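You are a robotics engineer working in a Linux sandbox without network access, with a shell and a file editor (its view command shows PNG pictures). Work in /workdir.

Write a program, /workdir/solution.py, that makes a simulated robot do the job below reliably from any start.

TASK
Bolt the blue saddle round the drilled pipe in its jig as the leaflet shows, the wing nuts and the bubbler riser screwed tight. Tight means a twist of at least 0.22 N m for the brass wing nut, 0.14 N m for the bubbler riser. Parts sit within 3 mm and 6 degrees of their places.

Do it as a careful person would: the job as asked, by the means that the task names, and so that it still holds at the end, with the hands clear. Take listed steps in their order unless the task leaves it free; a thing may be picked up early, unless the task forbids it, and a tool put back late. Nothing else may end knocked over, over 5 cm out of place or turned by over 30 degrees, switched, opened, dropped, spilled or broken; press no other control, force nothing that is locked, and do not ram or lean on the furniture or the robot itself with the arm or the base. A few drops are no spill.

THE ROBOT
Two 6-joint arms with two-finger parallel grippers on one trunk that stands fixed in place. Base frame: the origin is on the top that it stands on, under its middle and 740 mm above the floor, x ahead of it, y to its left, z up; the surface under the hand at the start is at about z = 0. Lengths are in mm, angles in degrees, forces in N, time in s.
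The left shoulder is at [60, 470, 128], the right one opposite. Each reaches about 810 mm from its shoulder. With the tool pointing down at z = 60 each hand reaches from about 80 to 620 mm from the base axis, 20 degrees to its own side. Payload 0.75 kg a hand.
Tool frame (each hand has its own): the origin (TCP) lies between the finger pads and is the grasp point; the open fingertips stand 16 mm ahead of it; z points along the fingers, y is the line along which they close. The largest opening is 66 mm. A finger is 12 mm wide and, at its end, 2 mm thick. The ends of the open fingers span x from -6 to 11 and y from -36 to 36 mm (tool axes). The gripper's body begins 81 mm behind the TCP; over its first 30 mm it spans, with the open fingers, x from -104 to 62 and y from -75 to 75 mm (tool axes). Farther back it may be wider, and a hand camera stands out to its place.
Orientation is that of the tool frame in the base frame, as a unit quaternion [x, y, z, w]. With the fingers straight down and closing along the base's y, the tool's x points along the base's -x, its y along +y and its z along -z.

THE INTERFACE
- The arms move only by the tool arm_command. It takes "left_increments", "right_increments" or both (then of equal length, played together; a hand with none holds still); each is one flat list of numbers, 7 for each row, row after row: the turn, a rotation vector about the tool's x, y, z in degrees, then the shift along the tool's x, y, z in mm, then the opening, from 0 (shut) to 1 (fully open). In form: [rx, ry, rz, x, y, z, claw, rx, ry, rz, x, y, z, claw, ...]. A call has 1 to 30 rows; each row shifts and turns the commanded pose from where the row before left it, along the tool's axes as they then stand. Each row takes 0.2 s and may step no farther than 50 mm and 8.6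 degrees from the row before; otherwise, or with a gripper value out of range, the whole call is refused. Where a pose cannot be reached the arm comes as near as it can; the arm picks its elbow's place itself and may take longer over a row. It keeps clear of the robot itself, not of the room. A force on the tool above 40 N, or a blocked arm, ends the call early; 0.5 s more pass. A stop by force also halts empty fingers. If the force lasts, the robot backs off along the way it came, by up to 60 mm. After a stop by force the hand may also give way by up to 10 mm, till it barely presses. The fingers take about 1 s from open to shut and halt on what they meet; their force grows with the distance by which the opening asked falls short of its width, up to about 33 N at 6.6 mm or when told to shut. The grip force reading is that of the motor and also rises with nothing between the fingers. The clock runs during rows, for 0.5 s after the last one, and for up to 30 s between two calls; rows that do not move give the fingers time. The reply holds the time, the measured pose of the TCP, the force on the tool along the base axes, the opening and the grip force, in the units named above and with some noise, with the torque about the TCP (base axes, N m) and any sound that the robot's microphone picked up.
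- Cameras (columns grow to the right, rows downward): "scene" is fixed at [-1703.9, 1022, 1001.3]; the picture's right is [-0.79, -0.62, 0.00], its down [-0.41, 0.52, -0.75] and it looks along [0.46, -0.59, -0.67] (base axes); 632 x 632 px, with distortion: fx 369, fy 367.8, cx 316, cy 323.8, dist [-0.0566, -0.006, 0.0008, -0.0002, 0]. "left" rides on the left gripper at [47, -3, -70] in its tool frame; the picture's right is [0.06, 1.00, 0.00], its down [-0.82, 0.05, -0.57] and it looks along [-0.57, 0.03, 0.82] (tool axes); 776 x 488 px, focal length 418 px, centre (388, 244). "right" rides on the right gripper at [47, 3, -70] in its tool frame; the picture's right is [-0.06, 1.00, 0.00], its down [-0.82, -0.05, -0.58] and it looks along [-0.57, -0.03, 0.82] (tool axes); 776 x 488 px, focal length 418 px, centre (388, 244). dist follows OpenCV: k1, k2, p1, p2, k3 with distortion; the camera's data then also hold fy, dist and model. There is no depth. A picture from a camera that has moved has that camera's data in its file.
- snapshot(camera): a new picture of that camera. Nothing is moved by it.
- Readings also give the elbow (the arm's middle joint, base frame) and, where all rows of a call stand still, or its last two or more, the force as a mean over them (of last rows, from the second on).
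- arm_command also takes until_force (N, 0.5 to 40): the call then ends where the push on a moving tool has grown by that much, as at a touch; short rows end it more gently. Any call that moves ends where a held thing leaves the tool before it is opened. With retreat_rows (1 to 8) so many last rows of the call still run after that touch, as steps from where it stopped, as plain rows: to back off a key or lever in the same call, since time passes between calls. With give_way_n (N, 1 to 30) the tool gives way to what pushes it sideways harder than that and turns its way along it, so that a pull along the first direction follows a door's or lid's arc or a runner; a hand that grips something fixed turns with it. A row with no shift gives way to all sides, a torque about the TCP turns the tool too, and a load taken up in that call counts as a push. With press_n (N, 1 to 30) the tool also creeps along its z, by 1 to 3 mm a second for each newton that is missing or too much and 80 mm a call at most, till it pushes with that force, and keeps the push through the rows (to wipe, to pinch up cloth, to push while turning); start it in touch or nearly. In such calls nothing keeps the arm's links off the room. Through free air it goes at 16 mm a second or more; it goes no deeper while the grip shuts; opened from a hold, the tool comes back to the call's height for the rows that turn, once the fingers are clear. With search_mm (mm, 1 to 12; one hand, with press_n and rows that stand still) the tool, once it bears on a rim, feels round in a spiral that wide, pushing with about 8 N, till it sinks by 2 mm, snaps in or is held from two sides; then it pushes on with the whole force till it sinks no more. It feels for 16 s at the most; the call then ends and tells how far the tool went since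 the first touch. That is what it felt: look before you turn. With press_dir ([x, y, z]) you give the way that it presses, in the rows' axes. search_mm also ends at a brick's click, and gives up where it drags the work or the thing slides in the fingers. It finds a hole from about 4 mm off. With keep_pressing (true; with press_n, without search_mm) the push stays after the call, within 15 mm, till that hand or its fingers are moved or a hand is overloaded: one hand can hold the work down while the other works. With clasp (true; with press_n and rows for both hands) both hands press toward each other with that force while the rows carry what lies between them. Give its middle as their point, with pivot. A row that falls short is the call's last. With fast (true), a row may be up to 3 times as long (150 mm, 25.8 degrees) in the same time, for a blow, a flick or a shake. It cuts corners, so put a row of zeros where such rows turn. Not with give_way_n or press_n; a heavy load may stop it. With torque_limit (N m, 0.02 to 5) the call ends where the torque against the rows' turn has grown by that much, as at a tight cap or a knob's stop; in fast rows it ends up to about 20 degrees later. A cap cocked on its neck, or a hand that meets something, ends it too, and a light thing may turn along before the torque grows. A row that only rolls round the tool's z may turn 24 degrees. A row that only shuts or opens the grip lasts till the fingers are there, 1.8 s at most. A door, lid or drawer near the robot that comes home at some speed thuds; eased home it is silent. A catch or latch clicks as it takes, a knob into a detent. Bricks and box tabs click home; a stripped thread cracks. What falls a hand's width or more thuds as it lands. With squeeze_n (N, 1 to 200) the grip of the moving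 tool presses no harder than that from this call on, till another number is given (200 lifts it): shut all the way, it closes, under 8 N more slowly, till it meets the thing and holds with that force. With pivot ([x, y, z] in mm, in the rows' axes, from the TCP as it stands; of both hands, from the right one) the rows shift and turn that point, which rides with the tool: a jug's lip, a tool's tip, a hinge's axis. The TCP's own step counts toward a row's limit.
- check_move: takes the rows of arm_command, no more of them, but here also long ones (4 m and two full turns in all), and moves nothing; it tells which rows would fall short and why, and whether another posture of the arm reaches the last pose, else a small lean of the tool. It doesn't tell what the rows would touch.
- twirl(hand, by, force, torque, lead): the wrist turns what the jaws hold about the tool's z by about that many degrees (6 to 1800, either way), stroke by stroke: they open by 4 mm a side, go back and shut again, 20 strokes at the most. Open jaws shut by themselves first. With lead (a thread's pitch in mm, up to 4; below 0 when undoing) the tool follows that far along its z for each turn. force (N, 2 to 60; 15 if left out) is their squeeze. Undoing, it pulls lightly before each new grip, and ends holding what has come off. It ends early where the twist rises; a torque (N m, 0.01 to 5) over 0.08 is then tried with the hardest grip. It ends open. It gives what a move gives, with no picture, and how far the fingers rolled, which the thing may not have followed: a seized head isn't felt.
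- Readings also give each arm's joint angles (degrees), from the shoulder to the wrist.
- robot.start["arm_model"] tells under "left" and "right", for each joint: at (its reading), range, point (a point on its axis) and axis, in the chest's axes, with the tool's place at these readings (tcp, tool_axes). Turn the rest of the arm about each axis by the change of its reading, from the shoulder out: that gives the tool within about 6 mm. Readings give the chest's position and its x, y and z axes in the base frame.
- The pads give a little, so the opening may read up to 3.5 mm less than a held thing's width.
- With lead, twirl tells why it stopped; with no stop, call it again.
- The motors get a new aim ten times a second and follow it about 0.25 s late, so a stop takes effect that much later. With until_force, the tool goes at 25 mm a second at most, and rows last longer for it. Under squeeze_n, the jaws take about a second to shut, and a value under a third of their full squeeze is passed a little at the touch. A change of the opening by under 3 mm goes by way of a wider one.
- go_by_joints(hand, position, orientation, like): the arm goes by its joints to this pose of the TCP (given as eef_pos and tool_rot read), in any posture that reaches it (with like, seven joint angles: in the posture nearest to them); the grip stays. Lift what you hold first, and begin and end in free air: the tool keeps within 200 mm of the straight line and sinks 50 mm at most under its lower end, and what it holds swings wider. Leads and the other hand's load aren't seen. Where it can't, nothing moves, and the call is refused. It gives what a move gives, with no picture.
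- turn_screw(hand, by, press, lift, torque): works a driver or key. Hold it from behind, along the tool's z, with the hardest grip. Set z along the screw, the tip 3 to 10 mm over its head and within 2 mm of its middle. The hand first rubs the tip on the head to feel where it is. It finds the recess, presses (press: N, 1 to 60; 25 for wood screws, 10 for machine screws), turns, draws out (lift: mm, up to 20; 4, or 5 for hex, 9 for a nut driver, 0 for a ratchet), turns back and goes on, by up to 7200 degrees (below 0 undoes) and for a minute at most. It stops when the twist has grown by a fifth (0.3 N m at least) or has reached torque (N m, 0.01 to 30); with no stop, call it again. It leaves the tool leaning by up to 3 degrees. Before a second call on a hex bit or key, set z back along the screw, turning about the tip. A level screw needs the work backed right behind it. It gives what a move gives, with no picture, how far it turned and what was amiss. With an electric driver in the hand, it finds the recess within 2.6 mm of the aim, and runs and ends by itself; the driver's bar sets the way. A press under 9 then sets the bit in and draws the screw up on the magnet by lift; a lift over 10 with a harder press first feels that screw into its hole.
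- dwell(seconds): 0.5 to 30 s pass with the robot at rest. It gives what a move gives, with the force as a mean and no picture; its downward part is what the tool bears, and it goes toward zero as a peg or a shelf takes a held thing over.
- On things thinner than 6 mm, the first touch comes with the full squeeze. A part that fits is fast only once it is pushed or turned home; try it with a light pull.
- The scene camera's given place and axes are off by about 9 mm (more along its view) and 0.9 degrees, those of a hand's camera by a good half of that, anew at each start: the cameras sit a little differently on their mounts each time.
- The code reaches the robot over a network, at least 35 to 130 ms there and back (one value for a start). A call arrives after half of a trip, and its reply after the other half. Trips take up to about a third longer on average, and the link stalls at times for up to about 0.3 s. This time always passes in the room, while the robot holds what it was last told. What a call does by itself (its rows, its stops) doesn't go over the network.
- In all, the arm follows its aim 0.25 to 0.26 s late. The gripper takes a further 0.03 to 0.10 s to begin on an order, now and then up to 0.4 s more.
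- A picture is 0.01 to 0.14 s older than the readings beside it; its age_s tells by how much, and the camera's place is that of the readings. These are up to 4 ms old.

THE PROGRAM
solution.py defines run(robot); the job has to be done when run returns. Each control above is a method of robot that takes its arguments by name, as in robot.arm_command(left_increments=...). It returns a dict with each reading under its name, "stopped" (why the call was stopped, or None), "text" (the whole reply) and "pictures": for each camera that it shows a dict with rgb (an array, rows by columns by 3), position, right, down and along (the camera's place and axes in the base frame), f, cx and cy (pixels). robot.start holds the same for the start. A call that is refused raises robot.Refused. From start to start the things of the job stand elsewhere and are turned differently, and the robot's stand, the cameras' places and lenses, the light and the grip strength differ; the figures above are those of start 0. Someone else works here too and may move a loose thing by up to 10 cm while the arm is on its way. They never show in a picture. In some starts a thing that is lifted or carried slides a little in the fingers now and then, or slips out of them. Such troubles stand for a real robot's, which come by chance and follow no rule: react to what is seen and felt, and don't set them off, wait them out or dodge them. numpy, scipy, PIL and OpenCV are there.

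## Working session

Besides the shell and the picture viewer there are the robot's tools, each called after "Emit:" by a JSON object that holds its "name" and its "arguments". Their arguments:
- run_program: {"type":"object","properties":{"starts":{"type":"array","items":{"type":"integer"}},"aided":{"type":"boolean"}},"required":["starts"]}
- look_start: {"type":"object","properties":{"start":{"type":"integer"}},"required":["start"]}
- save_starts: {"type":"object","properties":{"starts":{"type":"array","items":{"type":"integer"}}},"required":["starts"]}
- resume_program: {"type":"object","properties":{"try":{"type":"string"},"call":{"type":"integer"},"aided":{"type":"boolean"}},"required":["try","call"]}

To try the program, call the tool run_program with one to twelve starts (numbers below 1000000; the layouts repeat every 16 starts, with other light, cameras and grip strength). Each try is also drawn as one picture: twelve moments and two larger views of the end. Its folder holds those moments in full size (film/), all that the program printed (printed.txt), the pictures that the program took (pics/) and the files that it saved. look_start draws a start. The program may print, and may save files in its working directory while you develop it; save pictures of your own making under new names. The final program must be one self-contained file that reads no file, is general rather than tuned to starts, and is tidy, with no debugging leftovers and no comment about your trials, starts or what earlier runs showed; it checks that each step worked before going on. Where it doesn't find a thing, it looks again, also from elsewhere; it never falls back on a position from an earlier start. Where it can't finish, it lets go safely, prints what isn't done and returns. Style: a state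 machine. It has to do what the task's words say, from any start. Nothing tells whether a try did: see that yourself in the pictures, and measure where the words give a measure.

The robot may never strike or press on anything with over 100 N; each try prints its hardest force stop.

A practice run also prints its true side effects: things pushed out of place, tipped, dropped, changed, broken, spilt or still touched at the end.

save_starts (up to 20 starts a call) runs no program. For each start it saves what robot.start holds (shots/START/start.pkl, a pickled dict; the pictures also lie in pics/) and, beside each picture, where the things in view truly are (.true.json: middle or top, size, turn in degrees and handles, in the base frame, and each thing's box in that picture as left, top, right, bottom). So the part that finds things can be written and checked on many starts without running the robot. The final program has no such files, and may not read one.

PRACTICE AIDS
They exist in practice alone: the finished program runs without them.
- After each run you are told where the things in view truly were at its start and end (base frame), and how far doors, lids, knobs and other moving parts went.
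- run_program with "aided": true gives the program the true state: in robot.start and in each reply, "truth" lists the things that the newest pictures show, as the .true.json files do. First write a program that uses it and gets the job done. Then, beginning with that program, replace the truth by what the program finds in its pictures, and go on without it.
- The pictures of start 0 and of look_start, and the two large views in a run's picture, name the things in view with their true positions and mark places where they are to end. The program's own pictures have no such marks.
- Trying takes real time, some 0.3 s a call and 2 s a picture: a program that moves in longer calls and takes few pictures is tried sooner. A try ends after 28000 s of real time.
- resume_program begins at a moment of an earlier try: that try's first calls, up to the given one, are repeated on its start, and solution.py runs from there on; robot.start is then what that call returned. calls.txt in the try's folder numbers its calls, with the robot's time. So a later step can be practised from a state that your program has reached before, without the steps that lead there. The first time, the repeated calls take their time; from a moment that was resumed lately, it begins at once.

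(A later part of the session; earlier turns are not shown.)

```bash
cd /workdir && cat src/k_hand.py
```

```text
# ---------------------------------------------------------------- handling things

HOPS = [(0, 0), (0, 0), (0.8, 0), (-0.8, 0), (0, 0.8), (0, -0.8), (1.4, 0), (-1.4, 0)]
WRIST_END, WRIST_FRICTION = 160.0, 0.1


class Gone(Trouble):
    """A part is not where it was thought to be."""

    def __init__(self, thing, reason):
        super().__init__(f"the {thing.kind.name} {reason}")
        self.thing = thing


class Hand:
    """The arm with its eye, what it knows of the bench, and what it holds."""

    def __init__(self, robot):
        self.robot, self.arm = robot, Arm(robot)
        self.calibration = Calibration(self.arm)
        self.jig = Thing(JIG, pose(300, -200))
        self.things = [Thing(TURRET, pose(*SHOULDER[:2])), Thing(MAST, pose())]
        self.load = self.grip = self.hold = None
        self.tried = []

    def others(self, thing=None):
        return [other for other in self.things if other is not thing and other is not self.load]

    def lose(self, thing, reason):
        self.things.remove(thing)
        return Gone(thing, reason)

    # ---- moving and looking

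    def confirm(self, went=True):
        """After a move: the arm was not stopped, and the load is still between the fingers."""
        if self.load:
            self.load.pose = self.arm.tool @ self.hold
            if self.arm.opening < max(0.5 * self.grip.width - 1.5, 0.8):
                load, self.load = self.load, None
                raise self.lose(load, "is not in the hand")
        if not went:
            raise Trouble("the arm was stopped")

    def travel(self, goal, claw=None):
        arm = self.arm
        solids = hand_solids(round(max(claw or 0, arm.opening))) + ([self.load.mesh.box.moved(self.hold)] if self.load else [])
        self.confirm(arm.follow(route(arm, Space(self.others()), goal, solids), claw, fast=True))
        arm.resync(arm.command)
        self.confirm()

    def move(self, *goals, **how):
        self.confirm(self.arm.move(*goals, **how))

    def look(self):
        """A picture; where it shows the jig, it also keeps the calibration fresh."""
        picture = self.arm.look()
        self.confirm()
        if norm(picture.camera[:2, 3] - self.jig.pose[:2, 3]) < 170:
            screens = [t.body(picture) for t in self.things if t.kind and norm(t.middle - self.jig.pose[:3, 3]) < 220]
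            self.calibration.see_jig(picture, screens)
            self.move_jig()
        return picture

    def look_at(self, point, distance, count):
        """Pictures of a point from several sides."""
        azimuth = np.degrees(np.arctan2(*(point[:2] - SHOULDER[:2])[::-1]))
        space, pictures = Space(self.others()), []
        for spin in (0, 70, -70, 140, -140, 35, -35):
            tools = [pose(*point, rz=azimuth) @ pose(ry=-pitch) @ viewpoint((0, 0, 0), distance, spin)
                     for pitch in range(-10, 41, 10)]
            tool, cost = cheapest(tools, lambda t: awkwardness(self.arm, t, t), lambda t: space.crowding(t, FULL_OPENING))
            if len(pictures) < count and cost < 15 and self.arm.allows(tool):
                with suppress(Barred):
                    self.travel(tool, FULL_OPENING)
                    pictures.append(self.look())
        return pictures

    def move_jig(self):
        """What is fitted goes with the jig."""
        self.jig.pose = self.calibration.jig
        for thing in self.things:
            if thing.seat is not None:
                thing.pose = self.jig.pose @ thing.seat

    # ---- taking and leaving

    def pick(self, thing, grip):
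        """Take a thing up. Where there is room, the fingers come wide open, so that it is well seen."""
        arm, space, pictures = self.arm, Space(self.others(thing)), []
        self.tried.append(thing.pose @ grip.tool)
        roomy = all(space.crowding(thing.pose @ grip.tool @ pose(z=-back), claw) < 8 for back, claw in ((35, 66), (16, 55)))
        self.travel(thing.pose @ grip.tool @ pose(z=-HOVER), FULL_OPENING if roomy else grip.opening)
        for back, claw in ((16, max(grip.opening, 45 * roomy)), (2, grip.opening)):
            pictures.append(self.look())
            lean = 1 if lean_of(thing.pose) < 1.5 else 4
            seen = refine(pictures, thing, (3, 3, 1, lean, lean, 8), self.others(thing), (8, 6, 4, 2.5, 1.5, 1, 1))
            print('  pick', back, roomy, round(seen.merit, 2), seen.last.round(2), gap(seen.pose, thing.pose))  #dbg
            if seen.merit < 0.35 or seen.last < 0.25:
                raise self.lose(thing, "is not where it was")
            thing.pose = seen.pose
            self.move(thing.pose @ grip.tool @ pose(z=-back), claw=claw, step=15)
        arm.line_up(grip.pad, apply(thing.pose, grip.point), 0, 0.9 if thing.kind.small else 1.5, 0.8, 8)
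        if grip.depth < 4 and space.gaps(pose(z=-2.4) @ thing.pose @ grip.tool, hand_solids(grip.width)[:2]).min() < 0.5:
            arm.sink(2, grip.pad)
        print('  settled', gap(arm.tool, thing.pose @ grip.tool))  #dbg
        arm.send([], 0, hold=2)
        print('  shut', arm.opening, arm.reply['right_finger_force'], gap(arm.tool, thing.pose @ grip.tool))  #dbg
        hold = inv(arm.tool) @ thing.pose @ grip.tool @ grip.hold
        overhung = self.jig.distance(thing.middle) < 5 and thing.middle[2] < POST_TOP - 5
        self.load, self.grip, self.hold = thing, grip, pose(y=-apply(hold, grip.point)[1]) @ hold
        self.confirm()
        self.move(arm.tool @ pose(z=-40) if overhung else pose(z=30) @ arm.tool, step=10)
        self.see_load(self.look(), (1.5, 0.3, 0.4, 1.5 + abs(grip.angles[3]) / 4, 3, 5))

    def see_load(self, picture, sigmas=(0.25, 0.2, 1.5, 1, 3, 3)):
        """Measure how the load sits between the fingers; it may have slid or swung."""
        kind, pad = self.load.kind, pose(*self.grip.pad)

        def fitted(hold, sigmas):
            return refine([picture], Thing(kind.mesh, picture.tool @ hold, kind), sigmas, (), (6, 4, 2.5, 1.5, 1, 1),
                          picture.tool @ pad)

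        seen, to_camera = fitted(self.hold, sigmas), inv(self.arm.mount)
        if seen.merit < 0.5:
            shifts = grid(about(9, 0.7), [0], about(9, 0.7)) @ to_camera[:3, :3].T
            ranking = []
            for angle in about(36, 6):
                swung = to_camera @ pad @ pose(ry=angle) @ inv(pad) @ self.hold
                ranking.append(Outline(picture, kind.mesh, swung, spacing=6).search([swung], shifts, 4))
            ranking.sort(key=lambda entry: -entry[1])
            other = max((fitted(self.arm.mount @ slid, (1.5, 0.3, 1.5, 1.5, 4, 5)) for slid, _ in ranking[:2]), key=lambda t: t.merit)
            print('  slid?', round(seen.merit, 2), round(other.merit, 2), gap(inv(picture.tool) @ other.pose, self.hold))  #dbg
            seen = other if other.merit > seen.merit + 0.08 else seen
        print('  load', round(seen.merit, 2), self.arm.opening, gap(inv(picture.tool) @ seen.pose, self.hold))  #dbg
        if seen.merit > 0.35:
            self.hold, self.load.pose = inv(picture.tool) @ seen.pose, seen.pose

    def let_go(self):
        """Open a little, draw back along the fingers, and open fully."""
        arm = self.arm
        self.load = None
        arm.send([], min(max(self.grip.width, arm.opening + 1) + 7, FULL_OPENING), hold=2)
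        self.move(arm.tool @ pose(z=-25), step=8)
        self.move(raised(arm, arm.tool, 25), claw=FULL_OPENING, step=10, hold=1)

    def set_down(self, spot):
        """Leave the load on a free spot of the table, as nearly upright as the grip allows."""
        def goal():
            place = choose_rest(self.arm, Space(self.others()), self.load.kind, spot, self.grip, self.hold)[0]
            if place is None:
                raise Trouble(f"the {self.load.kind.name} can't be set down as it is held")
            print('  rest', six(place), lean_of(place))  #dbg
            return place

        place, before = goal(), self.hold
        self.travel(pose(z=25) @ place @ inv(self.hold))
        self.see_load(self.look())
        if norm(gap(self.hold, before)) > 5:
            place = goal()
            self.travel(pose(z=25) @ place @ inv(self.hold))
        self.move(pose(z=4) @ place @ inv(self.hold), step=8)
        self.move(pose(z=-TOUCH) @ place @ inv(self.hold), step=2, learn=False)
        self.let_go()

    # ---- fitting a part

    def screens(self, part):
        """What may hide a fitted part. The outlet rocks, so it is not trusted to hide what lies on it."""
        return [t for t in self.things if t is not part and (t.kind is not OUTLETS or part.kind is BOLTS)]

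    def measure(self, step, pictures, place=None, loosen=1.0):
        """The step's part, fitted to the pictures. Only its hole tells how the pipe is rolled and how far along it lies."""
        part, screens, play = step.part, self.screens(step.part), loosen * step.play
        place = part.pose if place is None else place
        rim = apply(place, circle(7, PIPE_RADIUS, 12))
        if part.kind is PIPES and max(shown(picture, rim, part, screens).mean() for picture in pictures) < 0.7:
            play = play * [0.01, 1, 1, 0.01, 1, 1]
        return refine(pictures, Thing(part.mesh, place, part.kind), play, screens, (8, 6, 4, 2.5, 1.5, 1, 1),
                      place @ pose(*part.kind.middle))

    def update(self, step, seen, least):
        """Take over a measurement of a fitted part if it is good enough, and tell whether it was."""
        print('  seated', step.kind.name, round(seen.merit, 2), round(seen.support, 2), gap(seen.pose, step.part.pose), six(inv(self.jig.pose) @ seen.pose), truth(step.kind.name.split()[-1]))  #dbg
        if seen.merit > least:
            step.part.pose, step.part.seat = seen.pose, inv(self.jig.pose) @ seen.pose
        return seen.merit > least

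    def inspect(self, step, picture):
        """Measure how the step's part sits; unless the picture shows that all is well, look from other sides too."""
        if self.update(step, self.measure(step, [picture]), 0.55) and step.sits_well():
            return
        part = step.part
        pictures = [picture, *self.look_at(part.middle, 170, 2)]
        place = turned_to_hole(pictures, part) if part.kind is PIPES else part.pose
        spins = range(0, 180, 15) if part.kind is NUTS else (0,)
        guesses = [pose(z=z) @ place @ pose(rz=spin) for z, spin in grid(np.linspace(0, step.entry - step.height, 4), spins)]
        anyhow = part.kind.small and identify(pictures, part.kind, part.middle, 6, part.kind.tumbled, self.screens(part), 8)
        guesses += [anyhow.pose] if anyhow else []
        if not self.update(step, max((self.measure(step, pictures, g, 3) for g in guesses), key=lambda t: t.merit), 0.3):
            step.part = None
            raise self.lose(part, "is not in its place")

    def choose_place(self, step, grip, hold, space, most=3):
        """The pose at which a part that is held so is best let go, its height over the seat, and the cost.
        Where the fingers lack room, it is let go higher, by most at the most."""
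        higher = max(step.release, 0) + np.arange(1, most + 1)
        for extra, release in enumerate([step.release, *higher[higher <= step.entry - 2]]):
            seat = pose(z=max(release, 0)) @ self.jig.pose @ step.aim()
            goals = step.kind.twins(seat)
            if step.pitch:
                goals = [tool @ hold for tool in helix(self.arm, seat, hold, np.arange(-WRIST_END, 0, 15), 0)]
            goal, cost = choose_goal(self.arm, space, goals, grip, hold,
                                     lambda goal: bool(step.pitch) * (self.arm.joints(goal @ inv(hold))[5] + WRIST_END) / 30)
            if goal is not None:
                break
        return goal, release, cost + 0.4 * extra ** 2

    def choose_seat(self, step):
        """The seat in the jig's frame, turned as suits the load, and the height at which the fingers must let go."""
        goal, release, _ = self.choose_place(step, self.grip, self.hold, Space(self.others()), 6)
        if goal is None:
            raise Trouble(f"the {step.kind.name} can't be fitted as it is held")
        return pose(z=-max(release, 0)) @ inv(self.jig.pose) @ goal, release

    def over(self, seat, height):
        """The tool pose with the load at a height over a seat."""
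        return pose(z=height) @ self.jig.pose @ seat @ inv(self.hold)

    def height_over(self, seat):
        return (self.arm.tool @ self.hold)[2, 3] - seat[2, 3]

    def insert(self, step):
        """Bring the load over its seat and feel it in, trying a little to each side where it sticks."""
        seat, release = self.choose_seat(step)
        self.travel(self.over(seat, step.entry + 30))
        picture = self.look()
        self.see_load(picture)
        if step.base:
            self.update(step.base, self.measure(step.base, [picture]), 0.45)
        seat, release = self.choose_seat(step)
        if norm(gap(self.over(seat, 0), self.arm.tool)[3:]) > 12:
            self.travel(self.over(seat, step.entry + 30))
        gates = list(step.gates)
        for attempt, hop in enumerate(HOPS):
            ease = min(0.35 * attempt, 1.1) if step.pitch else 0
            while gates and self.pass_gate(seat, *gates[0], hop, release + ease):
                gates, hop = gates[1:], (0, 0)
            if not gates:
                if self.start_thread(step, self.load.pose) if step.pitch else self.lower_home(step, seat, release):
                    return
                gates, (seat, release) = list(step.gates), self.choose_seat(step)
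        raise Trouble(f"the {step.kind.name} does not go in")

    def pass_gate(self, seat, entry, base, hop, release):
        """Centre the load just over a gate and lower it. Tells whether it went through."""
        arm = self.arm
        self.move(self.over(seat, entry + 5), step=8)
        self.see_load(self.look())
        self.move(self.over(seat, entry + 2.5), step=8)
        point, shift = self.hold[:3, 3], np.clip(base.mouth() - seat[:2, 3], -1.2, 1.2) if base else 0
        arm.line_up(point, apply(self.jig.pose, seat[:3, 3] + [*np.add(shift, hop), entry]), 2, 0.4)
        self.confirm()
        print('  gate', entry, hop, shift, 'jig', self.calibration.support, gap(arm.tool @ self.hold, self.jig.pose @ seat))  #dbg
        for depth in (3.5, 4.5):
            self.confirm(arm.sink(self.height_over(seat) - max(entry - depth, release), point))
            print('      at', gap(arm.tool @ self.hold, self.jig.pose @ seat), arm.reply['right_wrist_force'])  #dbg
            if self.height_over(seat) < max(entry - 2.5, release + 1.2):
                return True
        return False

    def lower_home(self, step, seat, release):
        """Lower the load the rest of the way. Tells whether it got there."""
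        for level in np.arange(release + 4, self.height_over(seat) - 3, 6)[::-1]:
            self.move(self.over(seat, level), step=2, learn=False)
            print('      at', gap(self.arm.tool @ self.hold, self.jig.pose @ seat), self.arm.reply['right_wrist_force'])  #dbg
            if self.height_over(seat) > level + 5:
                return False
        for _ in range(2):
            if self.height_over(seat) > max(release, 0) + 1.2:
                self.confirm(self.arm.sink(self.height_over(seat) - release, self.hold[:3, 3]))
                print('      at', gap(self.arm.tool @ self.hold, self.jig.pose @ seat), self.arm.reply['right_wrist_force'])  #dbg
        self.see_load(self.look())
        return self.height_over(seat) < max(release, 0) + 3 and lean_of(self.load.pose) < 8 + 2 * step.play[3]

    def true_pipe(self, step, covered):
        """If the pipe has rolled, or is too far along to be covered, put it right by its end. Tells whether it had to."""
        arm, pipe, space = self.arm, step.part, Space(self.others(step.part))
        axes = self.jig.pose @ step.seat
        grips = [Grip(Handle((x, 0, 0), 2 * PIPE_RADIUS, (4,)), 4, yaw) for x in (-57, 57) for yaw in ALONG]
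        grip = cheapest(grips, lambda g: arm.strain(axes @ g.tool) + space.crowding(axes @ g.tool, g.opening))[0]
        if not grip:
            raise Trouble("the pipe's ends can't be reached")
        tool = axes @ grip.tool
        self.travel(viewpoint(apply(axes, grip.point), 150, yaw_of(tool @ DOWN)), FULL_OPENING)
        picture = self.look()
        seen = refine([picture], Thing(PIPE, axes, PIPES), (1, 1, 0.5, 0.01, 0.5, 0.5), self.others(pipe), centre=axes)
        roll, along = roll_by_print(picture, seen.pose) or 0.0, pipe.seat[1, 3]
        shift = 0.0 if covered or abs(along) < 1.5 else -along
        print('  roll', roll, along, round(seen.merit, 2), truth('pipe'))  #dbg
        if abs(roll) < 4 and not shift:
            return False
        self.travel(tool @ pose(z=-HOVER))
        self.move(tool, claw=grip.opening, step=12)
        arm.send([], 0, hold=2)
        before = inv(axes) @ arm.tool
        self.move(axes @ pose(shift, rx=-roll) @ before, swing=2, learn=False)
        along += (inv(axes) @ arm.tool @ inv(before))[0, 3]
        print('  along', along)  #dbg
        self.grip = grip
        self.let_go()
        pipe.seat = pose(y=along, rz=yaw_of(pipe.seat) - yaw_of(step.seat)) @ step.seat
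        return True

    # ---- threads

    def turned_freely(self, went):
        """After a turn with a torque limit: nothing but that torque has stopped it. Tells whether it went all the way."""
        self.confirm(went or "torque" in str(self.arm.reply["stopped"]))
        return went

    def drive(self, step, axis, height, torque, fast=False):
        """Turn a gripped part inward, until the wrist is at its end or the torque is met."""
        start = self.arm.q[5]
        wrists = steps_to(start, WRIST_END, 24 if fast else 8.2)
        poses = helix(self.arm, axis, self.hold, wrists, height - step.pitch * (wrists - start) / 360)
        went = self.arm.follow(poses, learn=False, torque_limit=torque, fast=fast)
        print('    drive', went, round(height, 1), round(self.arm.q[5], 1), self.arm.reply['right_wrist_torque'], self.arm.reply['right_wrist_force'], gap(self.arm.tool @ self.hold, axis)[:3], self.arm.opening, truth(step.kind.name))  #dbg
        return self.turned_freely(went)

    def start_thread(self, step, place):
        """Grip the part anew as it stands on its thread, press it on and give it a turn. If it binds, turn it back."""
        arm, axis = self.arm, self.jig.pose @ step.aim()
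        self.grip = Grip(step.handle, step.handle.depths[0])
        self.hold, before = self.grip.hold, arm.q[5]
        wrist = arm.joints(frame(axis[:3, 3], pose(rz=yaw_of(place))) @ self.grip.tool)[5]
        wrist = before + wrap(wrist - before, step.kind.period or 1)
        arm.send([], self.grip.width + 5, hold=1)
        self.move(helix(arm, axis, self.hold, [wrist], step.release)[0], step=3, swing=4)
        self.confirm(arm.send([], 0, hold=1))
        print('    regrip', arm.opening, gap(arm.tool @ self.hold, axis), truth(step.kind.name))  #dbg
        if self.drive(step, axis, step.release - 3.5, 0.15):
            return True
        wrists = steps_to(arm.q[5], -WRIST_END - 5, 16)
        self.confirm(arm.follow(helix(arm, axis, self.hold, wrists, np.linspace(0, 2, len(wrists)) + step.release),
                                learn=False, fast=True))
        return False

    def twist_home(self, step, axis, hold):
        """Turn on by small steps until the wrist bears well over the twist that is asked, or more than that twist
        for so long that the fingers must be slipping. Tells whether it did; it gives up if the fingers come off."""
        arm, twists = self.arm, []
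        start = frame([*axis[:2, 3], (arm.tool @ hold)[2, 3]], axis)
        for command in arm.swivel(apply(hold, step.handle.point), axis[:3, 3], np.arange(arm.q[5] + 4, WRIST_END + 10, 4)):
            self.confirm(arm.send([command], hold=2))
            twists.append(arm.reply["right_wrist_torque"][2] - WRIST_FRICTION)
            print('    twist', round(arm.q[5], 1), arm.reply['right_wrist_torque'], arm.opening, arm.reply['right_finger_force'], gap(arm.tool @ hold, axis)[:3], truth(step.kind.name))  #dbg
            if twists[-1] > 1.5 * step.twist + 0.04 or len(twists) >= 12 and np.mean(twists[-12:]) > step.twist:
                return True
            if twists[-1] < max(twists) - 0.28 or norm(gap(arm.tool @ hold, start)[:3]) > 4.5:
                break
        return False

    def wind_nut(self, step):
        """Push a wing nut round by some half turns, with the fingers as a fork between its wings.
        Tells how far it turned and whether its twist was met."""
        arm, nut = self.arm, step.part
        fork, gap_width, play, lift, end = inv(pose(z=14) @ DOWN @ pose(-3, 0, -FINGERTIP)), 16, 43, 13.5, 125

        def over(wrists, heights):
            return helix(arm, self.jig.pose @ step.aim(), fork, wrists, heights)

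        def between_wings():
            return wrap(arm.joints(pose(*nut.pose[:3, 3], rz=yaw_of(nut.pose)) @ inv(fork))[5] + 75, 180) - 75

        expected = step.height
        self.travel(over([between_wings()], expected + 24)[0], 34)
        self.inspect(step, self.look())
        start = between_wings()
        self.move(over([start], step.height + lift + 2)[0], claw=gap_width, hold=1)
        if step.height > max(expected + 2, step.release - 1.5):
            self.start_thread(step, nut.pose)
            nut.seat = inv(self.jig.pose) @ arm.tool @ self.hold
            self.let_go()
            raise Trouble("the wing nut had not taken its thread")
        height, way_in, turned = max(min(step.height, expected + 0.5), 0), [], 0
        for _ in range(int(np.clip(round(2 * height / step.pitch), 2, 5))):
            self.confirm(arm.follow(way_in + over(start, height + np.array([5, 0])), learn=False, fast=True))
            if (arm.tool @ fork)[2, 3] > step.seat[2, 3] + height + 4:
                raise Trouble("the fingers did not get between the wings")
            axis, fast = self.jig.pose @ step.aim(), bool(height > 2)
            print('    entered', round(height, 1), gap(arm.tool @ fork, axis)[:3])  #dbg
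            commands = arm.swivel(apply(fork, step.handle.point), axis[:3, 3], steps_to(arm.q[5], end, 24 if fast else 8.2))
            free = self.turned_freely(arm.send(commands, torque_limit=step.twist, fast=fast))
            print('    swivel', free, round(arm.q[5], 1), arm.reply['right_wrist_torque'], arm.reply['right_wrist_force'], gap(arm.tool @ fork, axis)[:3], arm.opening, truth(step.kind.name))  #dbg
            firm = not free and self.twist_home(step, axis, fork)
            wrist, astray = arm.q[5], norm(gap(arm.tool @ fork, axis)[:2]) > 3.5
            turned += wrist - play - start
            height -= step.pitch * (wrist - play - start) / 360
            nut.seat = inv(self.jig.pose) @ over([wrist - play], height)[0] @ fork
            self.move_jig()
            way_out = over(wrist - np.array([20, 30, 35, 35]), height + np.array([0, 7, lift, lift]))
            if not free or astray:
                arm.send(arm.swivel(apply(fork, step.handle.point), axis[:3, 3], [wrist - 20]), gap_width + 3)
                break
            start = wrist - play - 180
            way_in = way_out + over([*steps_to(wrist - 35, start, 24), start], height + lift)
        self.confirm(arm.follow(way_out + [pose(z=12) @ way_out[-1]], learn=False, fast=True))
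        return turned, firm

    def wind_riser(self, step):
        """Screw the riser in by its head, gripping it anew for each turn.
        Tells how far the hand turned until the twist rose, and whether the twist was met."""
        arm, grip = self.arm, Grip(step.handle, step.handle.depths[0])
        self.hold = hold = grip.hold

        def over(wrists, heights):
            return helix(arm, self.jig.pose @ step.aim(), hold, wrists, heights)

        self.travel(over([-WRIST_END], step.height + HOVER)[0], FULL_OPENING)
        self.inspect(step, self.look())
        height, turned = step.height, 0
        self.move(over([-WRIST_END], height)[0], claw=grip.opening, step=12)
        for _ in range(int(np.clip(round(height / step.pitch) + 2, 2, 4))):
            arm.send([], 0, hold=1)
            axis = self.jig.pose @ step.aim()
            free = self.drive(step, axis, height - 1, step.twist, fast=bool(height > 6))
            turned += arm.q[5] + WRIST_END
            height -= step.pitch * (arm.q[5] + WRIST_END) / 360
            firm = not free and self.twist_home(step, axis, hold)
            step.part.seat[2, 3] = step.seat[2, 3] + height
            arm.send([], grip.opening, hold=1)
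            if firm:
                break
            self.confirm(arm.follow(over(steps_to(arm.q[5], -WRIST_END, 24), height), learn=False, fast=True))
        self.move_jig()
        self.move(pose(z=HOVER) @ arm.tool, step=12)
        arm.resync()
        return turned, firm
```

```bash
cd /workdir && cat src/e_arm.py src/d_kin.py src/j_room.py
```

```text
# ---------------------------------------------------------------- the arm

FULL_OPENING, FINGERTIP, PAD_X = 66.0, 16.0, 2.5
DOWN = np.diag([-1.0, 1.0, -1.0, 1.0])


class Trouble(Exception):
    """A step did not work out."""


class Barred(Trouble):
    """There is no free way to a pose; nothing has moved."""


def finger_solids(opening):
    """Both fingers in the tool frame: the tapered blades first, then their knuckles."""
    blades, knuckles = [], []
    for side in (-1, 1):
        rings = []
        for z, back, front, inner, outer in ((-42.0, -22.6, 20.1, 5.9, 27.4), (15.95, -1.2, 8.9, -0.1, 1.3)):
            y0, y1 = sorted(side * (opening / 2 + y) for y in (inner, outer))
            rings.append([(back, y0, z), (front, y0, z), (front, y1, z), (back, y1, z)])
        blades.append(Solid(rings, lines={0: 0.0}))
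        knuckles.append(block(-25, 25.5, side * (opening / 2 + 6), side * (opening / 2 + 45), -55, -42, trust=0))
    return blades + knuckles


@cache
def hand_solids(opening):
    """The fingers, their slides, the camera, the gripper's body and the wrist."""
    return finger_solids(opening) + [
        block(-25, 25.5, -opening / 2 - 45, opening / 2 + 45, -81, -55), block(35, 80, -24, 24, -110, -56),
        block(-35, 62, -75, 75, -130, -81), block(-104, 62, -32, 32, -160, -81), block(-45, 45, -45, 45, -250, -160)]


class Arm:
    """The right arm. Poses given to it and taken from it are true ones: the calibration is applied here.

    The joints stick, so each is commanded past its goal by a lead that depends on the way it moves.
    """

    def __init__(self, robot):
        self.robot = robot
        self.offsets, self.mount, self.base = np.zeros(6), CAMERA_MOUNT, np.eye(4)
        camera = self.camera_as_read(robot.start["pictures"]["right"])
        self.bias = (camera @ inv(CAMERA_MOUNT))[:3, 3] - robot.start["right_eef_pos"]
        self.take(robot.start)
        self.command, self.claw = self.read, self.opening
        self.learned = np.zeros((2, 6))

    @staticmethod
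    def camera_as_read(data):
        u, _, v = np.linalg.svd(np.array([data["right"], data["down"], data["along"]], float).T)
        return frame(data["position"], u @ v)

    def take(self, reply):
        self.reply = reply
        self.read = frame(self.bias + reply["right_eef_pos"], Rotation.from_quat(reply["right_tool_rot"]).as_matrix())
        self.opening = reply["right_opening"]

    @property
    def q(self):
        return joints_for(self.read) + self.offsets

    @property
    def tool(self):
        return self.base @ forward(self.q)

    def joints(self, tool):
        return joints_for(inv(self.base) @ tool)

    def look(self):
        """A picture is a little older than its readings, so the arm is given time to come to rest."""
        time.sleep(0.2)
        data = self.robot.snapshot(camera="right")["pictures"]["right"]
        self.read = self.camera_as_read(data) @ inv(CAMERA_MOUNT)
        return self.develop(data, self.opening)

    def develop(self, data, opening):
        picture = Picture(data)
        picture.q_read = joints_for(self.camera_as_read(data) @ inv(CAMERA_MOUNT))
        picture.opening = opening
        self.register(picture)
        return picture

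    def register(self, picture, margin=4):
        """Give the picture its true pose and mark what the fingers cover."""
        picture.tool = self.base @ forward(picture.q_read + self.offsets)
        picture.camera = picture.tool @ self.mount
        picture.view = inv(picture.camera)
        mask = np.zeros(picture.blind.shape, np.uint8)
        for solid in finger_solids(picture.opening):
            corners = picture.project(apply(inv(self.mount), solid.rings.reshape(-1, 3)))
            cv2.fillConvexPoly(mask, cv2.convexHull(np.rint(corners).astype(np.int32)), 1)
        picture.set_blind(cv2.dilate(mask, cv2.getStructuringElement(cv2.MORPH_ELLIPSE, (2 * margin + 1,) * 2)) > 0)

    def lead(self, q, way):
        reach = (306 * np.sin(np.radians(q[1] + 11.3)) + FOREARM * np.sin(np.radians(q[1] + q[2]))) / 100
        rising = np.array([0.2, 0.0, 0.2, 0.05, 0.05, 0.2]) + self.learned[1]
        falling = np.array([-0.2, min(-0.4, 0.6 - 0.45 * reach), -0.65, -0.05, -0.05, -0.2]) + self.learned[0]
        return np.where(way > 0, rising, falling)

    def path(self, start, goal, step, swing):
        """Evenly spaced poses up to goal; the roll goes the way that stays within the wrist's range."""
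        tip = swing_to(start[:3, 2], goal[:3, 2])
        roll = yaw_of((turn(tip) @ start[:3, :3]).T @ goal[:3, :3])
        wrist = joints_for(goal)[5] - joints_for(start)[5]
        roll = wrist + wrap(roll - wrist)
        shift = goal[:3, 3] - start[:3, 3]
        count = max(1, int(np.ceil(max(norm(shift) / step, np.hypot(norm(tip), roll) / swing))))
        return [frame(start[:3, 3] + k * shift, turn(k * tip) @ start[:3, :3] @ turn([0, 0, k * roll]))
                for k in np.arange(1, count + 1) / count]

    def arc(self, start, goal, step, swing):
        """Poses up to goal with all joints turning evenly."""
        a, b = self.joints(start), self.joints(goal)
        count = 1 + int(max(1.2 * norm(goal[:3, 3] - start[:3, 3]) / step, norm((b - a) * [1, 1, 1, 1, 1, 0.4]) / swing))
        return [self.base @ forward(a + k * (b - a)) for k in np.arange(1, count + 1) / count]

    def strain(self, tool):
        """How awkward a pose is for the arm; infinite if it cannot be held."""
        q = self.joints(tool)
        span = norm(tool[:3, 3] - HAND * tool[:3, 2] - SHOULDER)
        if span > 600 or q[4] < 12 or (q < JOINT_LOW + 4).any() or (q > JOINT_HIGH - 4).any():
            return np.inf
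        return (max(span - 550, 0) / 25) ** 2 + (max(q[2] - 148, 0) / 5) ** 2 + (q[5] / 170) ** 4

    def allows(self, tool):
        """Whether the robot would take the hand to a pose; near its own body it may not."""
        if norm(tool[:2, 3] - SHOULDER[:2]) > 270 and norm(tool[:2, 3]) > 220 and self.joints(tool)[2] < 148:
            return True
        way = [*self.arc(self.tool, pose(z=100) @ tool, 150, 25), tool]
        commands = [self.command] + [forward(self.joints(t) - self.offsets) for t in way]
        steps = [six(inv(a) @ b) for a, b in zip(commands, commands[1:])]
        try:
            reply = self.robot.check_move(right_increments=[float(v) for step in steps for v in (*step[3:], *step[:3], 1)])
        except self.robot.Refused:
            return True
        return f" {len(steps)} (row" not in reply["text"]

    def send(self, commands, claw=None, hold=0, **options):
        """Play commanded poses, given as they would be read. Tells whether the arm got through them.
        The robot stops where a thing leaves the fingers; if they are not meant to hold it, the move is taken up again."""
        self.claw = self.claw if claw is None else claw
        grip = float(np.clip(self.claw / FULL_OPENING, 0, 1))
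        longer = 3 if options.get("fast") else 1
        rows, aims = [], []
        for command in commands:
            step = six(inv(self.command) @ command)
            pieces = int(max(norm(step[:3]) / 49.0, norm(step[3:]) / 8.4) / longer) + 1
            for k in range(pieces, 0, -1):
                step = six(inv(self.command) @ command) / k
                step = np.r_[step[:3].round(1), step[3:].round(2)]
                rows.append([*step[3:], *step[:3], grip])
                self.command = self.command @ pose(*step)
                aims.append(self.command)
        rows += [[0.0] * 6 + [grip]] * hold
        for first in range(0, len(rows), 30):
            self.take(self.robot.arm_command(
                right_increments=[float(v) for row in rows[first:first + 30] for v in row], **options))
            if self.reply["stopped"] or "out of reach" in self.reply["text"]:
                self.command = self.read
                parted = re.search(r"row (\d+).*left the tool", str(self.reply["stopped"]))
                return bool(parted and grip) and self.send(aims[first + int(parted[1]) - 1:], None, hold, **options)
        return True

    def follow(self, poses, claw=None, hold=0, learn=True, slack=0.12, **options):
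        """Go through true poses, leading each joint by its friction."""
        at, aim = self.q, joints_for(self.command) + self.offsets
        way, turned_at, commands = np.zeros(6), at, []
        for target in poses:
            q = self.joints(target)
            moving = np.abs(q - at) > slack
            turned_at = np.where(moving & (np.sign(q - at) != way), at, turned_at)
            way, at = np.where(moving, np.sign(q - at), way), np.where(moving, q, at)
            aim = np.where(moving, q + self.lead(q, way), aim)
            commands.append(forward(np.clip(aim - self.offsets, JOINT_LOW + 0.5, JOINT_HIGH - 0.5)))
        done = self.send(commands, claw, hold, **options)
        if done and learn:
            for j in np.flatnonzero(np.abs(at - turned_at) > 0.6):
                miss = np.clip(at[j] - self.q[j], -0.6, 0.6)
                self.learned[:, j] += miss * np.where([way[j] < 0, way[j] > 0], 0.5, 0.15)
            self.learned = np.clip(self.learned, -1.2, 1.2)
        return done

    def move(self, *goals, step=40.0, swing=7.5, **how):
        poses, start = [], self.tool
        for goal in goals:
            poses += self.path(start, goal, step, swing)
            start = goal
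        return self.follow(poses, **how)

    def levers(self, point):
        """Where a point of the tool is, and how it goes for each degree of the three big joints."""
        q = self.q
        return slopes(lambda big: apply(self.base @ forward(np.r_[big, q[3:]]), point), q[:3])

    def resting(self, q):
        """The command under which joints that stand at q are not about to slip."""
        return q + (self.lead(q, 1) + self.lead(q, -1)) / 2

    def idle(self):
        """The present command, with the three big joints at rest."""
        return np.r_[self.resting(self.q)[:3], (joints_for(self.command) + self.offsets)[3:]]

    def swivel(self, point, target, wrists):
        """Commands that turn the wrist and lean it so that a point of the tool stays over a target.
        The big joints are left at rest: they give way to a push, but they do not jump."""
        q, commands = self.q, []
        for wrist in wrists:
            at, levers = slopes(lambda lean: apply(self.base @ forward(np.r_[q[:3], lean, wrist]), point)[:2], q[3:5])
            lean = np.clip(np.linalg.lstsq(levers, target[:2] - at, 0.2)[0], -2.5, 2.5)
            commands.append(forward(self.resting(np.r_[q[:3], q[3:5] + lean, wrist]) - self.offsets))
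        return commands

    def creep(self, change, rows=2, **options):
        """Turn some joints by a little, while the others stay stuck where they are."""
        q, way = self.q, np.sign(change)
        aim = joints_for(self.command) + self.offsets
        edge = q + self.lead(q, way) - 0.08 * way
        aim = np.where(way, way * np.maximum(way * aim, way * edge) + change, self.idle())
        step = gap(forward(aim - self.offsets), self.command)
        return self.send([nudged(self.command, step * np.sqrt(k / rows)) for k in range(1, rows + 1)], **options)

    def line_up(self, point, target, above, within, height=0.8, tries=16):
        """Creep until a point of the tool stands above a target, such that the shoulder alone can take it there.
        The joints slip by fits, so the longer it takes, the less exact it has to be."""
        for ease in 1 + 1.5 * (np.arange(tries) / tries) ** 2:
            at, levers = self.levers(point)
            shear = np.eye(3)
            shear[:2, 2] = -levers[:2, 1] / levers[2, 1]
            miss, levers = shear @ (target - at) + [0, 0, above], shear @ levers
            if norm(miss[:2]) < ease * within and abs(miss[2]) < ease * height:
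                return True
            change = np.zeros(6)
            change[[0, 2]] = np.linalg.solve(levers[:2, ::2], miss[:2])
            change[[0, 2]] *= np.abs(change[[0, 2]]) * norm(levers[:2, ::2].T) > 0.65 * within
            rise = miss[2] - levers[2] @ change[:3]
            change[1] = rise / levers[2, 1] * (abs(rise) > 0.7 * height)
            if not self.creep(np.sign(change) * np.clip(0.8 * np.abs(change), 0.05, 1.0)):
                break
        return False

    def sink(self, depth, point, **options):
        """Lower a point of the tool by turning the shoulder alone."""
        return self.creep(np.eye(6)[1] * (0.08 - depth / self.levers(point)[1][2, 1]), 2 + int(abs(depth) / 2), **options)

    def resync(self, command=None):
        """Give the command outright, since the robot may have changed it. For free air only."""
        self.command = forward(self.idle() - self.offsets) if command is None else command
        try:
            self.take(self.robot.go_by_joints(
                hand="right", position=(self.command[:3, 3] - self.bias).tolist(), like=self.reply["right_joint angles"],
                orientation=Rotation.from_matrix(self.command[:3, :3]).as_quat().tolist()))
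        except self.robot.Refused:
            print('  refused resync')  #dbg
            self.command = self.read if command is None else command
# ---------------------------------------------------------------- the right arm's kinematics

SHOULDER = np.array([60.0, -470.0, 128.0])
UPPER_ARM, FOREARM, HAND = np.array([60.0, 0.0, 300.0]), 300.0, 200.0
JOINT_LOW = np.array([-175.0, -104.0, 2.0, -175.0, -105.0, -175.0])
JOINT_HIGH = np.array([175.0, 70.0, 178.0, 175.0, 126.0, 175.0])
CAMERA_MOUNT = pose(47.3, 2.8, -69.95, -26.88, -28.45, 90.24)


def forward(q):
    return (pose(*SHOULDER, rz=q[0]) @ pose(ry=q[1]) @ pose(*UPPER_ARM, ry=q[2]) @ pose(z=FOREARM, rz=q[3])
            @ pose(ry=q[4]) @ pose(z=HAND, rz=q[5]))


def joints_for(tool):
    """Elbow-up joint angles for a tool pose; beyond its reach, those of the stretched arm."""
    wrist = tool[:3, 3] - HAND * tool[:3, 2] - SHOULDER
    upper, span = norm(UPPER_ARM), norm(wrist)
    swing = np.degrees(np.arctan2(wrist[1], wrist[0]))
    dip = np.degrees(np.arctan2(norm(wrist[:2]), wrist[2]))
    at_shoulder, at_wrist = (np.degrees(np.arccos(np.clip((a * a + span * span - b * b) / (2 * a * span), -1, 1)))
                             for a, b in ((upper, FOREARM), (FOREARM, upper)))
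    lift = dip - at_shoulder - np.degrees(np.arctan2(UPPER_ARM[0], UPPER_ARM[2]))
    rest = (turn([0, 0, swing]) @ turn([0, dip + at_wrist, 0])).T @ tool[:3, :3]
    return np.r_[swing, lift, dip + at_wrist - lift, np.degrees(
        [np.arctan2(rest[1, 2], rest[0, 2]), np.arccos(np.clip(rest[2, 2], -1, 1)), np.arctan2(rest[2, 1], -rest[2, 0])])]
# ---------------------------------------------------------------- keeping clear of things

CRUISE, HOVER, TOUCH = 100.0, 50.0, 1.5


class Space:
    """The room that some things and the table leave free. The table may be touched."""

    def __init__(self, things):
        self.points = np.concatenate([apply(thing.pose, thing.mesh.cloud) for thing in things]).astype(np.float32).T.copy()

    def gaps(self, tool, solids):
        """For each solid that rides with the tool, its distance from the nearest thing or the table, 20 at most."""
        view, out = inv(tool).astype(np.float32), []
        points = view[:3, :3] @ self.points + view[:3, 3:]
        points = points.compress((np.abs(points[:2]) < 150).all(0), 1)
        for solid in solids:
            near = points.compress(((points > solid.bounds[0] - 20) & (points < solid.bounds[1] + 20)).all(0), 1)
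            out.append(min((solid.planes[:, :3] @ near + solid.planes[:, 3:]).max(0).min(initial=20),
                           (solid.rings @ tool[2, :3]).min() + tool[2, 3] + TOUCH))
        return np.array(out)

    def crowding(self, tool, opening):
        """A cost that grows as the hand nears things. The blades of the fingers may come closest."""
        gaps = self.gaps(tool, hand_solids(opening))
        blades, rest = gaps[:2].min(), gaps[2:].min()
        if blades < 0.3 or rest < 5:
            return np.inf
        return (max(4 - blades, 0) / 2) ** 2 + (max(18 - rest, 0) / 6) ** 2


def raised(arm, tool, height):
    """The pose lifted by height, and drawn in as far as the arm's reach then demands."""
    inward = unit(SHOULDER[:2] - tool[:2, 3])
    for drawn in np.arange(0, 200, 10) if height > 0 else ():
        lifted = pose(*drawn * inward, height) @ tool
        if arm.strain(lifted) < 4:
            return lifted
    return tool


def aside(arm, tool, azimuth):
    """The pose swung about the shoulder until it lies no farther toward the mast than an azimuth."""
    excess = arm.joints(tool)[0] - azimuth
    return pose(*SHOULDER, rz=-excess) @ pose(*-SHOULDER) @ tool if excess > 0 else tool


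def route(arm, space, goal, solids):
    """The lowest way to a pose that passes well clear of all things. By the mast, the hand may have to turn aside."""
    start = arm.tool
    corners = np.concatenate([solid.rings.reshape(-1, 3) for solid in solids])
    floor = CRUISE if norm(goal[:2, 3] - start[:2, 3]) > 60 else 0
    best = (-np.inf, None)
    for level, azimuth in grid(np.arange(floor, 290, 20), (180, 72)):
        first, last = (raised(arm, t, level - apply(t, corners)[:, 2].min()) for t in (start, goal))
        stops = first, aside(arm, first, azimuth), aside(arm, last, azimuth), last
        across = [t for a, b in zip(stops, stops[1:]) if a is not b for t in (*arm.arc(a, b, 42, 7.5), b)]
        least = min(space.gaps(t, solids).min() for t in [first, *across])
        if least > best[0] + 0.5:
            best = least, arm.path(start, first, 30, 7.5) + across + arm.path(last, goal, 25, 7.5)
        if least > 18:
            break
    if best[0] < 3:
        raise Barred("there is no free way")
    return best[1]


def helix(arm, axis, hold, wrists, heights):
    """Tool poses that keep a held part on an upright axis, for some angles of the wrist and heights of the part."""
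    zero = arm.joints(axis @ inv(hold))[5]
    return [axis @ pose(z=z, rz=zero - wrist) @ inv(hold) for wrist, z in np.broadcast(wrists, heights)]


# ---------------------------------------------------------------- choosing grips

def awkwardness(arm, tool, back):
    """How badly a pose suits the arm, and the pose from which it is approached."""
    lean = lean_of(tool @ DOWN)
    return arm.strain(tool) + 0.5 * arm.strain(back) + (lean / 22) ** 2 if lean < 65 else np.inf


def choose_grip(arm, space, thing, grips, leaving, tried):
    """The grip, if any, that best suits the place where a thing is and the cost of leaving it elsewhere.
    Poses of the hand that have been tried before are shunned."""
    itself = Space([thing])

    def reach(grip):
        tool = thing.pose @ grip.tool
        repeats = sum(norm(gap(tool, other)) < 20 for other in tried if norm(tool[:3, 3] - other[:3, 3]) < 12)
        return grip.cost + awkwardness(arm, tool, tool @ pose(z=-HOVER)) + 5 * repeats ** 2

    def room(grip):
        tool = thing.pose @ grip.tool
        return np.inf if itself.gaps(tool, hand_solids(grip.width + 3)).min() < 0.2 else space.crowding(tool, grip.opening)

    def way(grip):
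        return sum(space.crowding(thing.pose @ grip.tool @ pose(z=-back), grip.opening) for back in (20, HOVER))

    def key(grip):
        yaw, tilt, roll, _ = grip.angles
        return grip.handle, grip.depth, yaw % (thing.kind.period or 15), tilt, roll

    def allowed(grip):
        return 0 if all(arm.allows(thing.pose @ grip.tool @ pose(z=-back)) for back in (0, HOVER)) else np.inf

    alike = {key(grip): grip for grip in grips}
    leave = cache(lambda k: leaving(alike[k]))
    grip, cost = cheapest(grips, reach, room, way, lambda grip: leave(key(grip)), allowed)
    print('  grip', thing.kind.name, round(cost, 1), grip and (grip.point, grip.pad, grip.angles))  #dbg
    return grip


def choose_goal(arm, space, goals, grip, hold, penalty=lambda goal: 0):
    """Of some poses for a held part, the one at which the hand best lets go, and its cost."""
    return cheapest(goals, penalty, lambda goal: awkwardness(arm, goal @ inv(hold), pose(z=HOVER) @ goal @ inv(hold)),
                    lambda goal: space.crowding(pose(z=0.5) @ goal @ inv(hold), grip.width + 6))


LEANS = np.array([pose(rx=roll) @ pose(ry=tilt) @ DOWN for roll, tilt in grid(about(48, 12), about(60, 6))])


def choose_rest(arm, space, kind, spot, grip, hold):
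    """The pose at which to let go of a part over the table so that it settles most nearly upright, and its cost.
    Where the fingertips reach past it, it has to drop a little."""
    attitudes = LEANS @ hold
    ups = attitudes[:, 2, :3]
    rests = kind.settled(ups)
    falls = angle_between(ups, rests)
    bottom = (ups @ kind.mesh.points.T).min(1)
    under = [bottom - (ups @ apply(inv(hold), solid.rings.reshape(-1, 3)).T).min(1) for solid in hand_solids(grip.width + 6)]
    drops = np.maximum(np.max(under[:2], 0) - TOUCH, 0)
    costs = angle_between(rests, UP) / 3 + (falls / 10) ** 2 + (angle_between(LEANS[:, :3, 2], -UP) / 22) ** 2 + drops
    clear = np.max(under[2:], 0) < drops - 4
    sure = angle_between(kind.settled(unit(ups + 0.4 * (ups - rests))), rests) < 10
    penalties, goals = {}, []
    for i in sorted(np.flatnonzero(clear), key=lambda i: costs[i] + 100 * ~sure[i])[:3]:
        place = kind.grounded(attitudes[i] @ pose(0, 0, 0, *unit(swing_to(rests[i], ups[i])) * min(falls[i], 3)))
        for yaw in range(0, 360, 45):
            goals.append(pose(*spot + 1.1 * drops[i] * UP, rz=yaw) @ place)
            penalties[id(goals[-1])] = costs[i] + 100 * ~sure[i]
    return choose_goal(arm, space, goals, grip, hold, lambda goal: penalties[id(goal)])
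```

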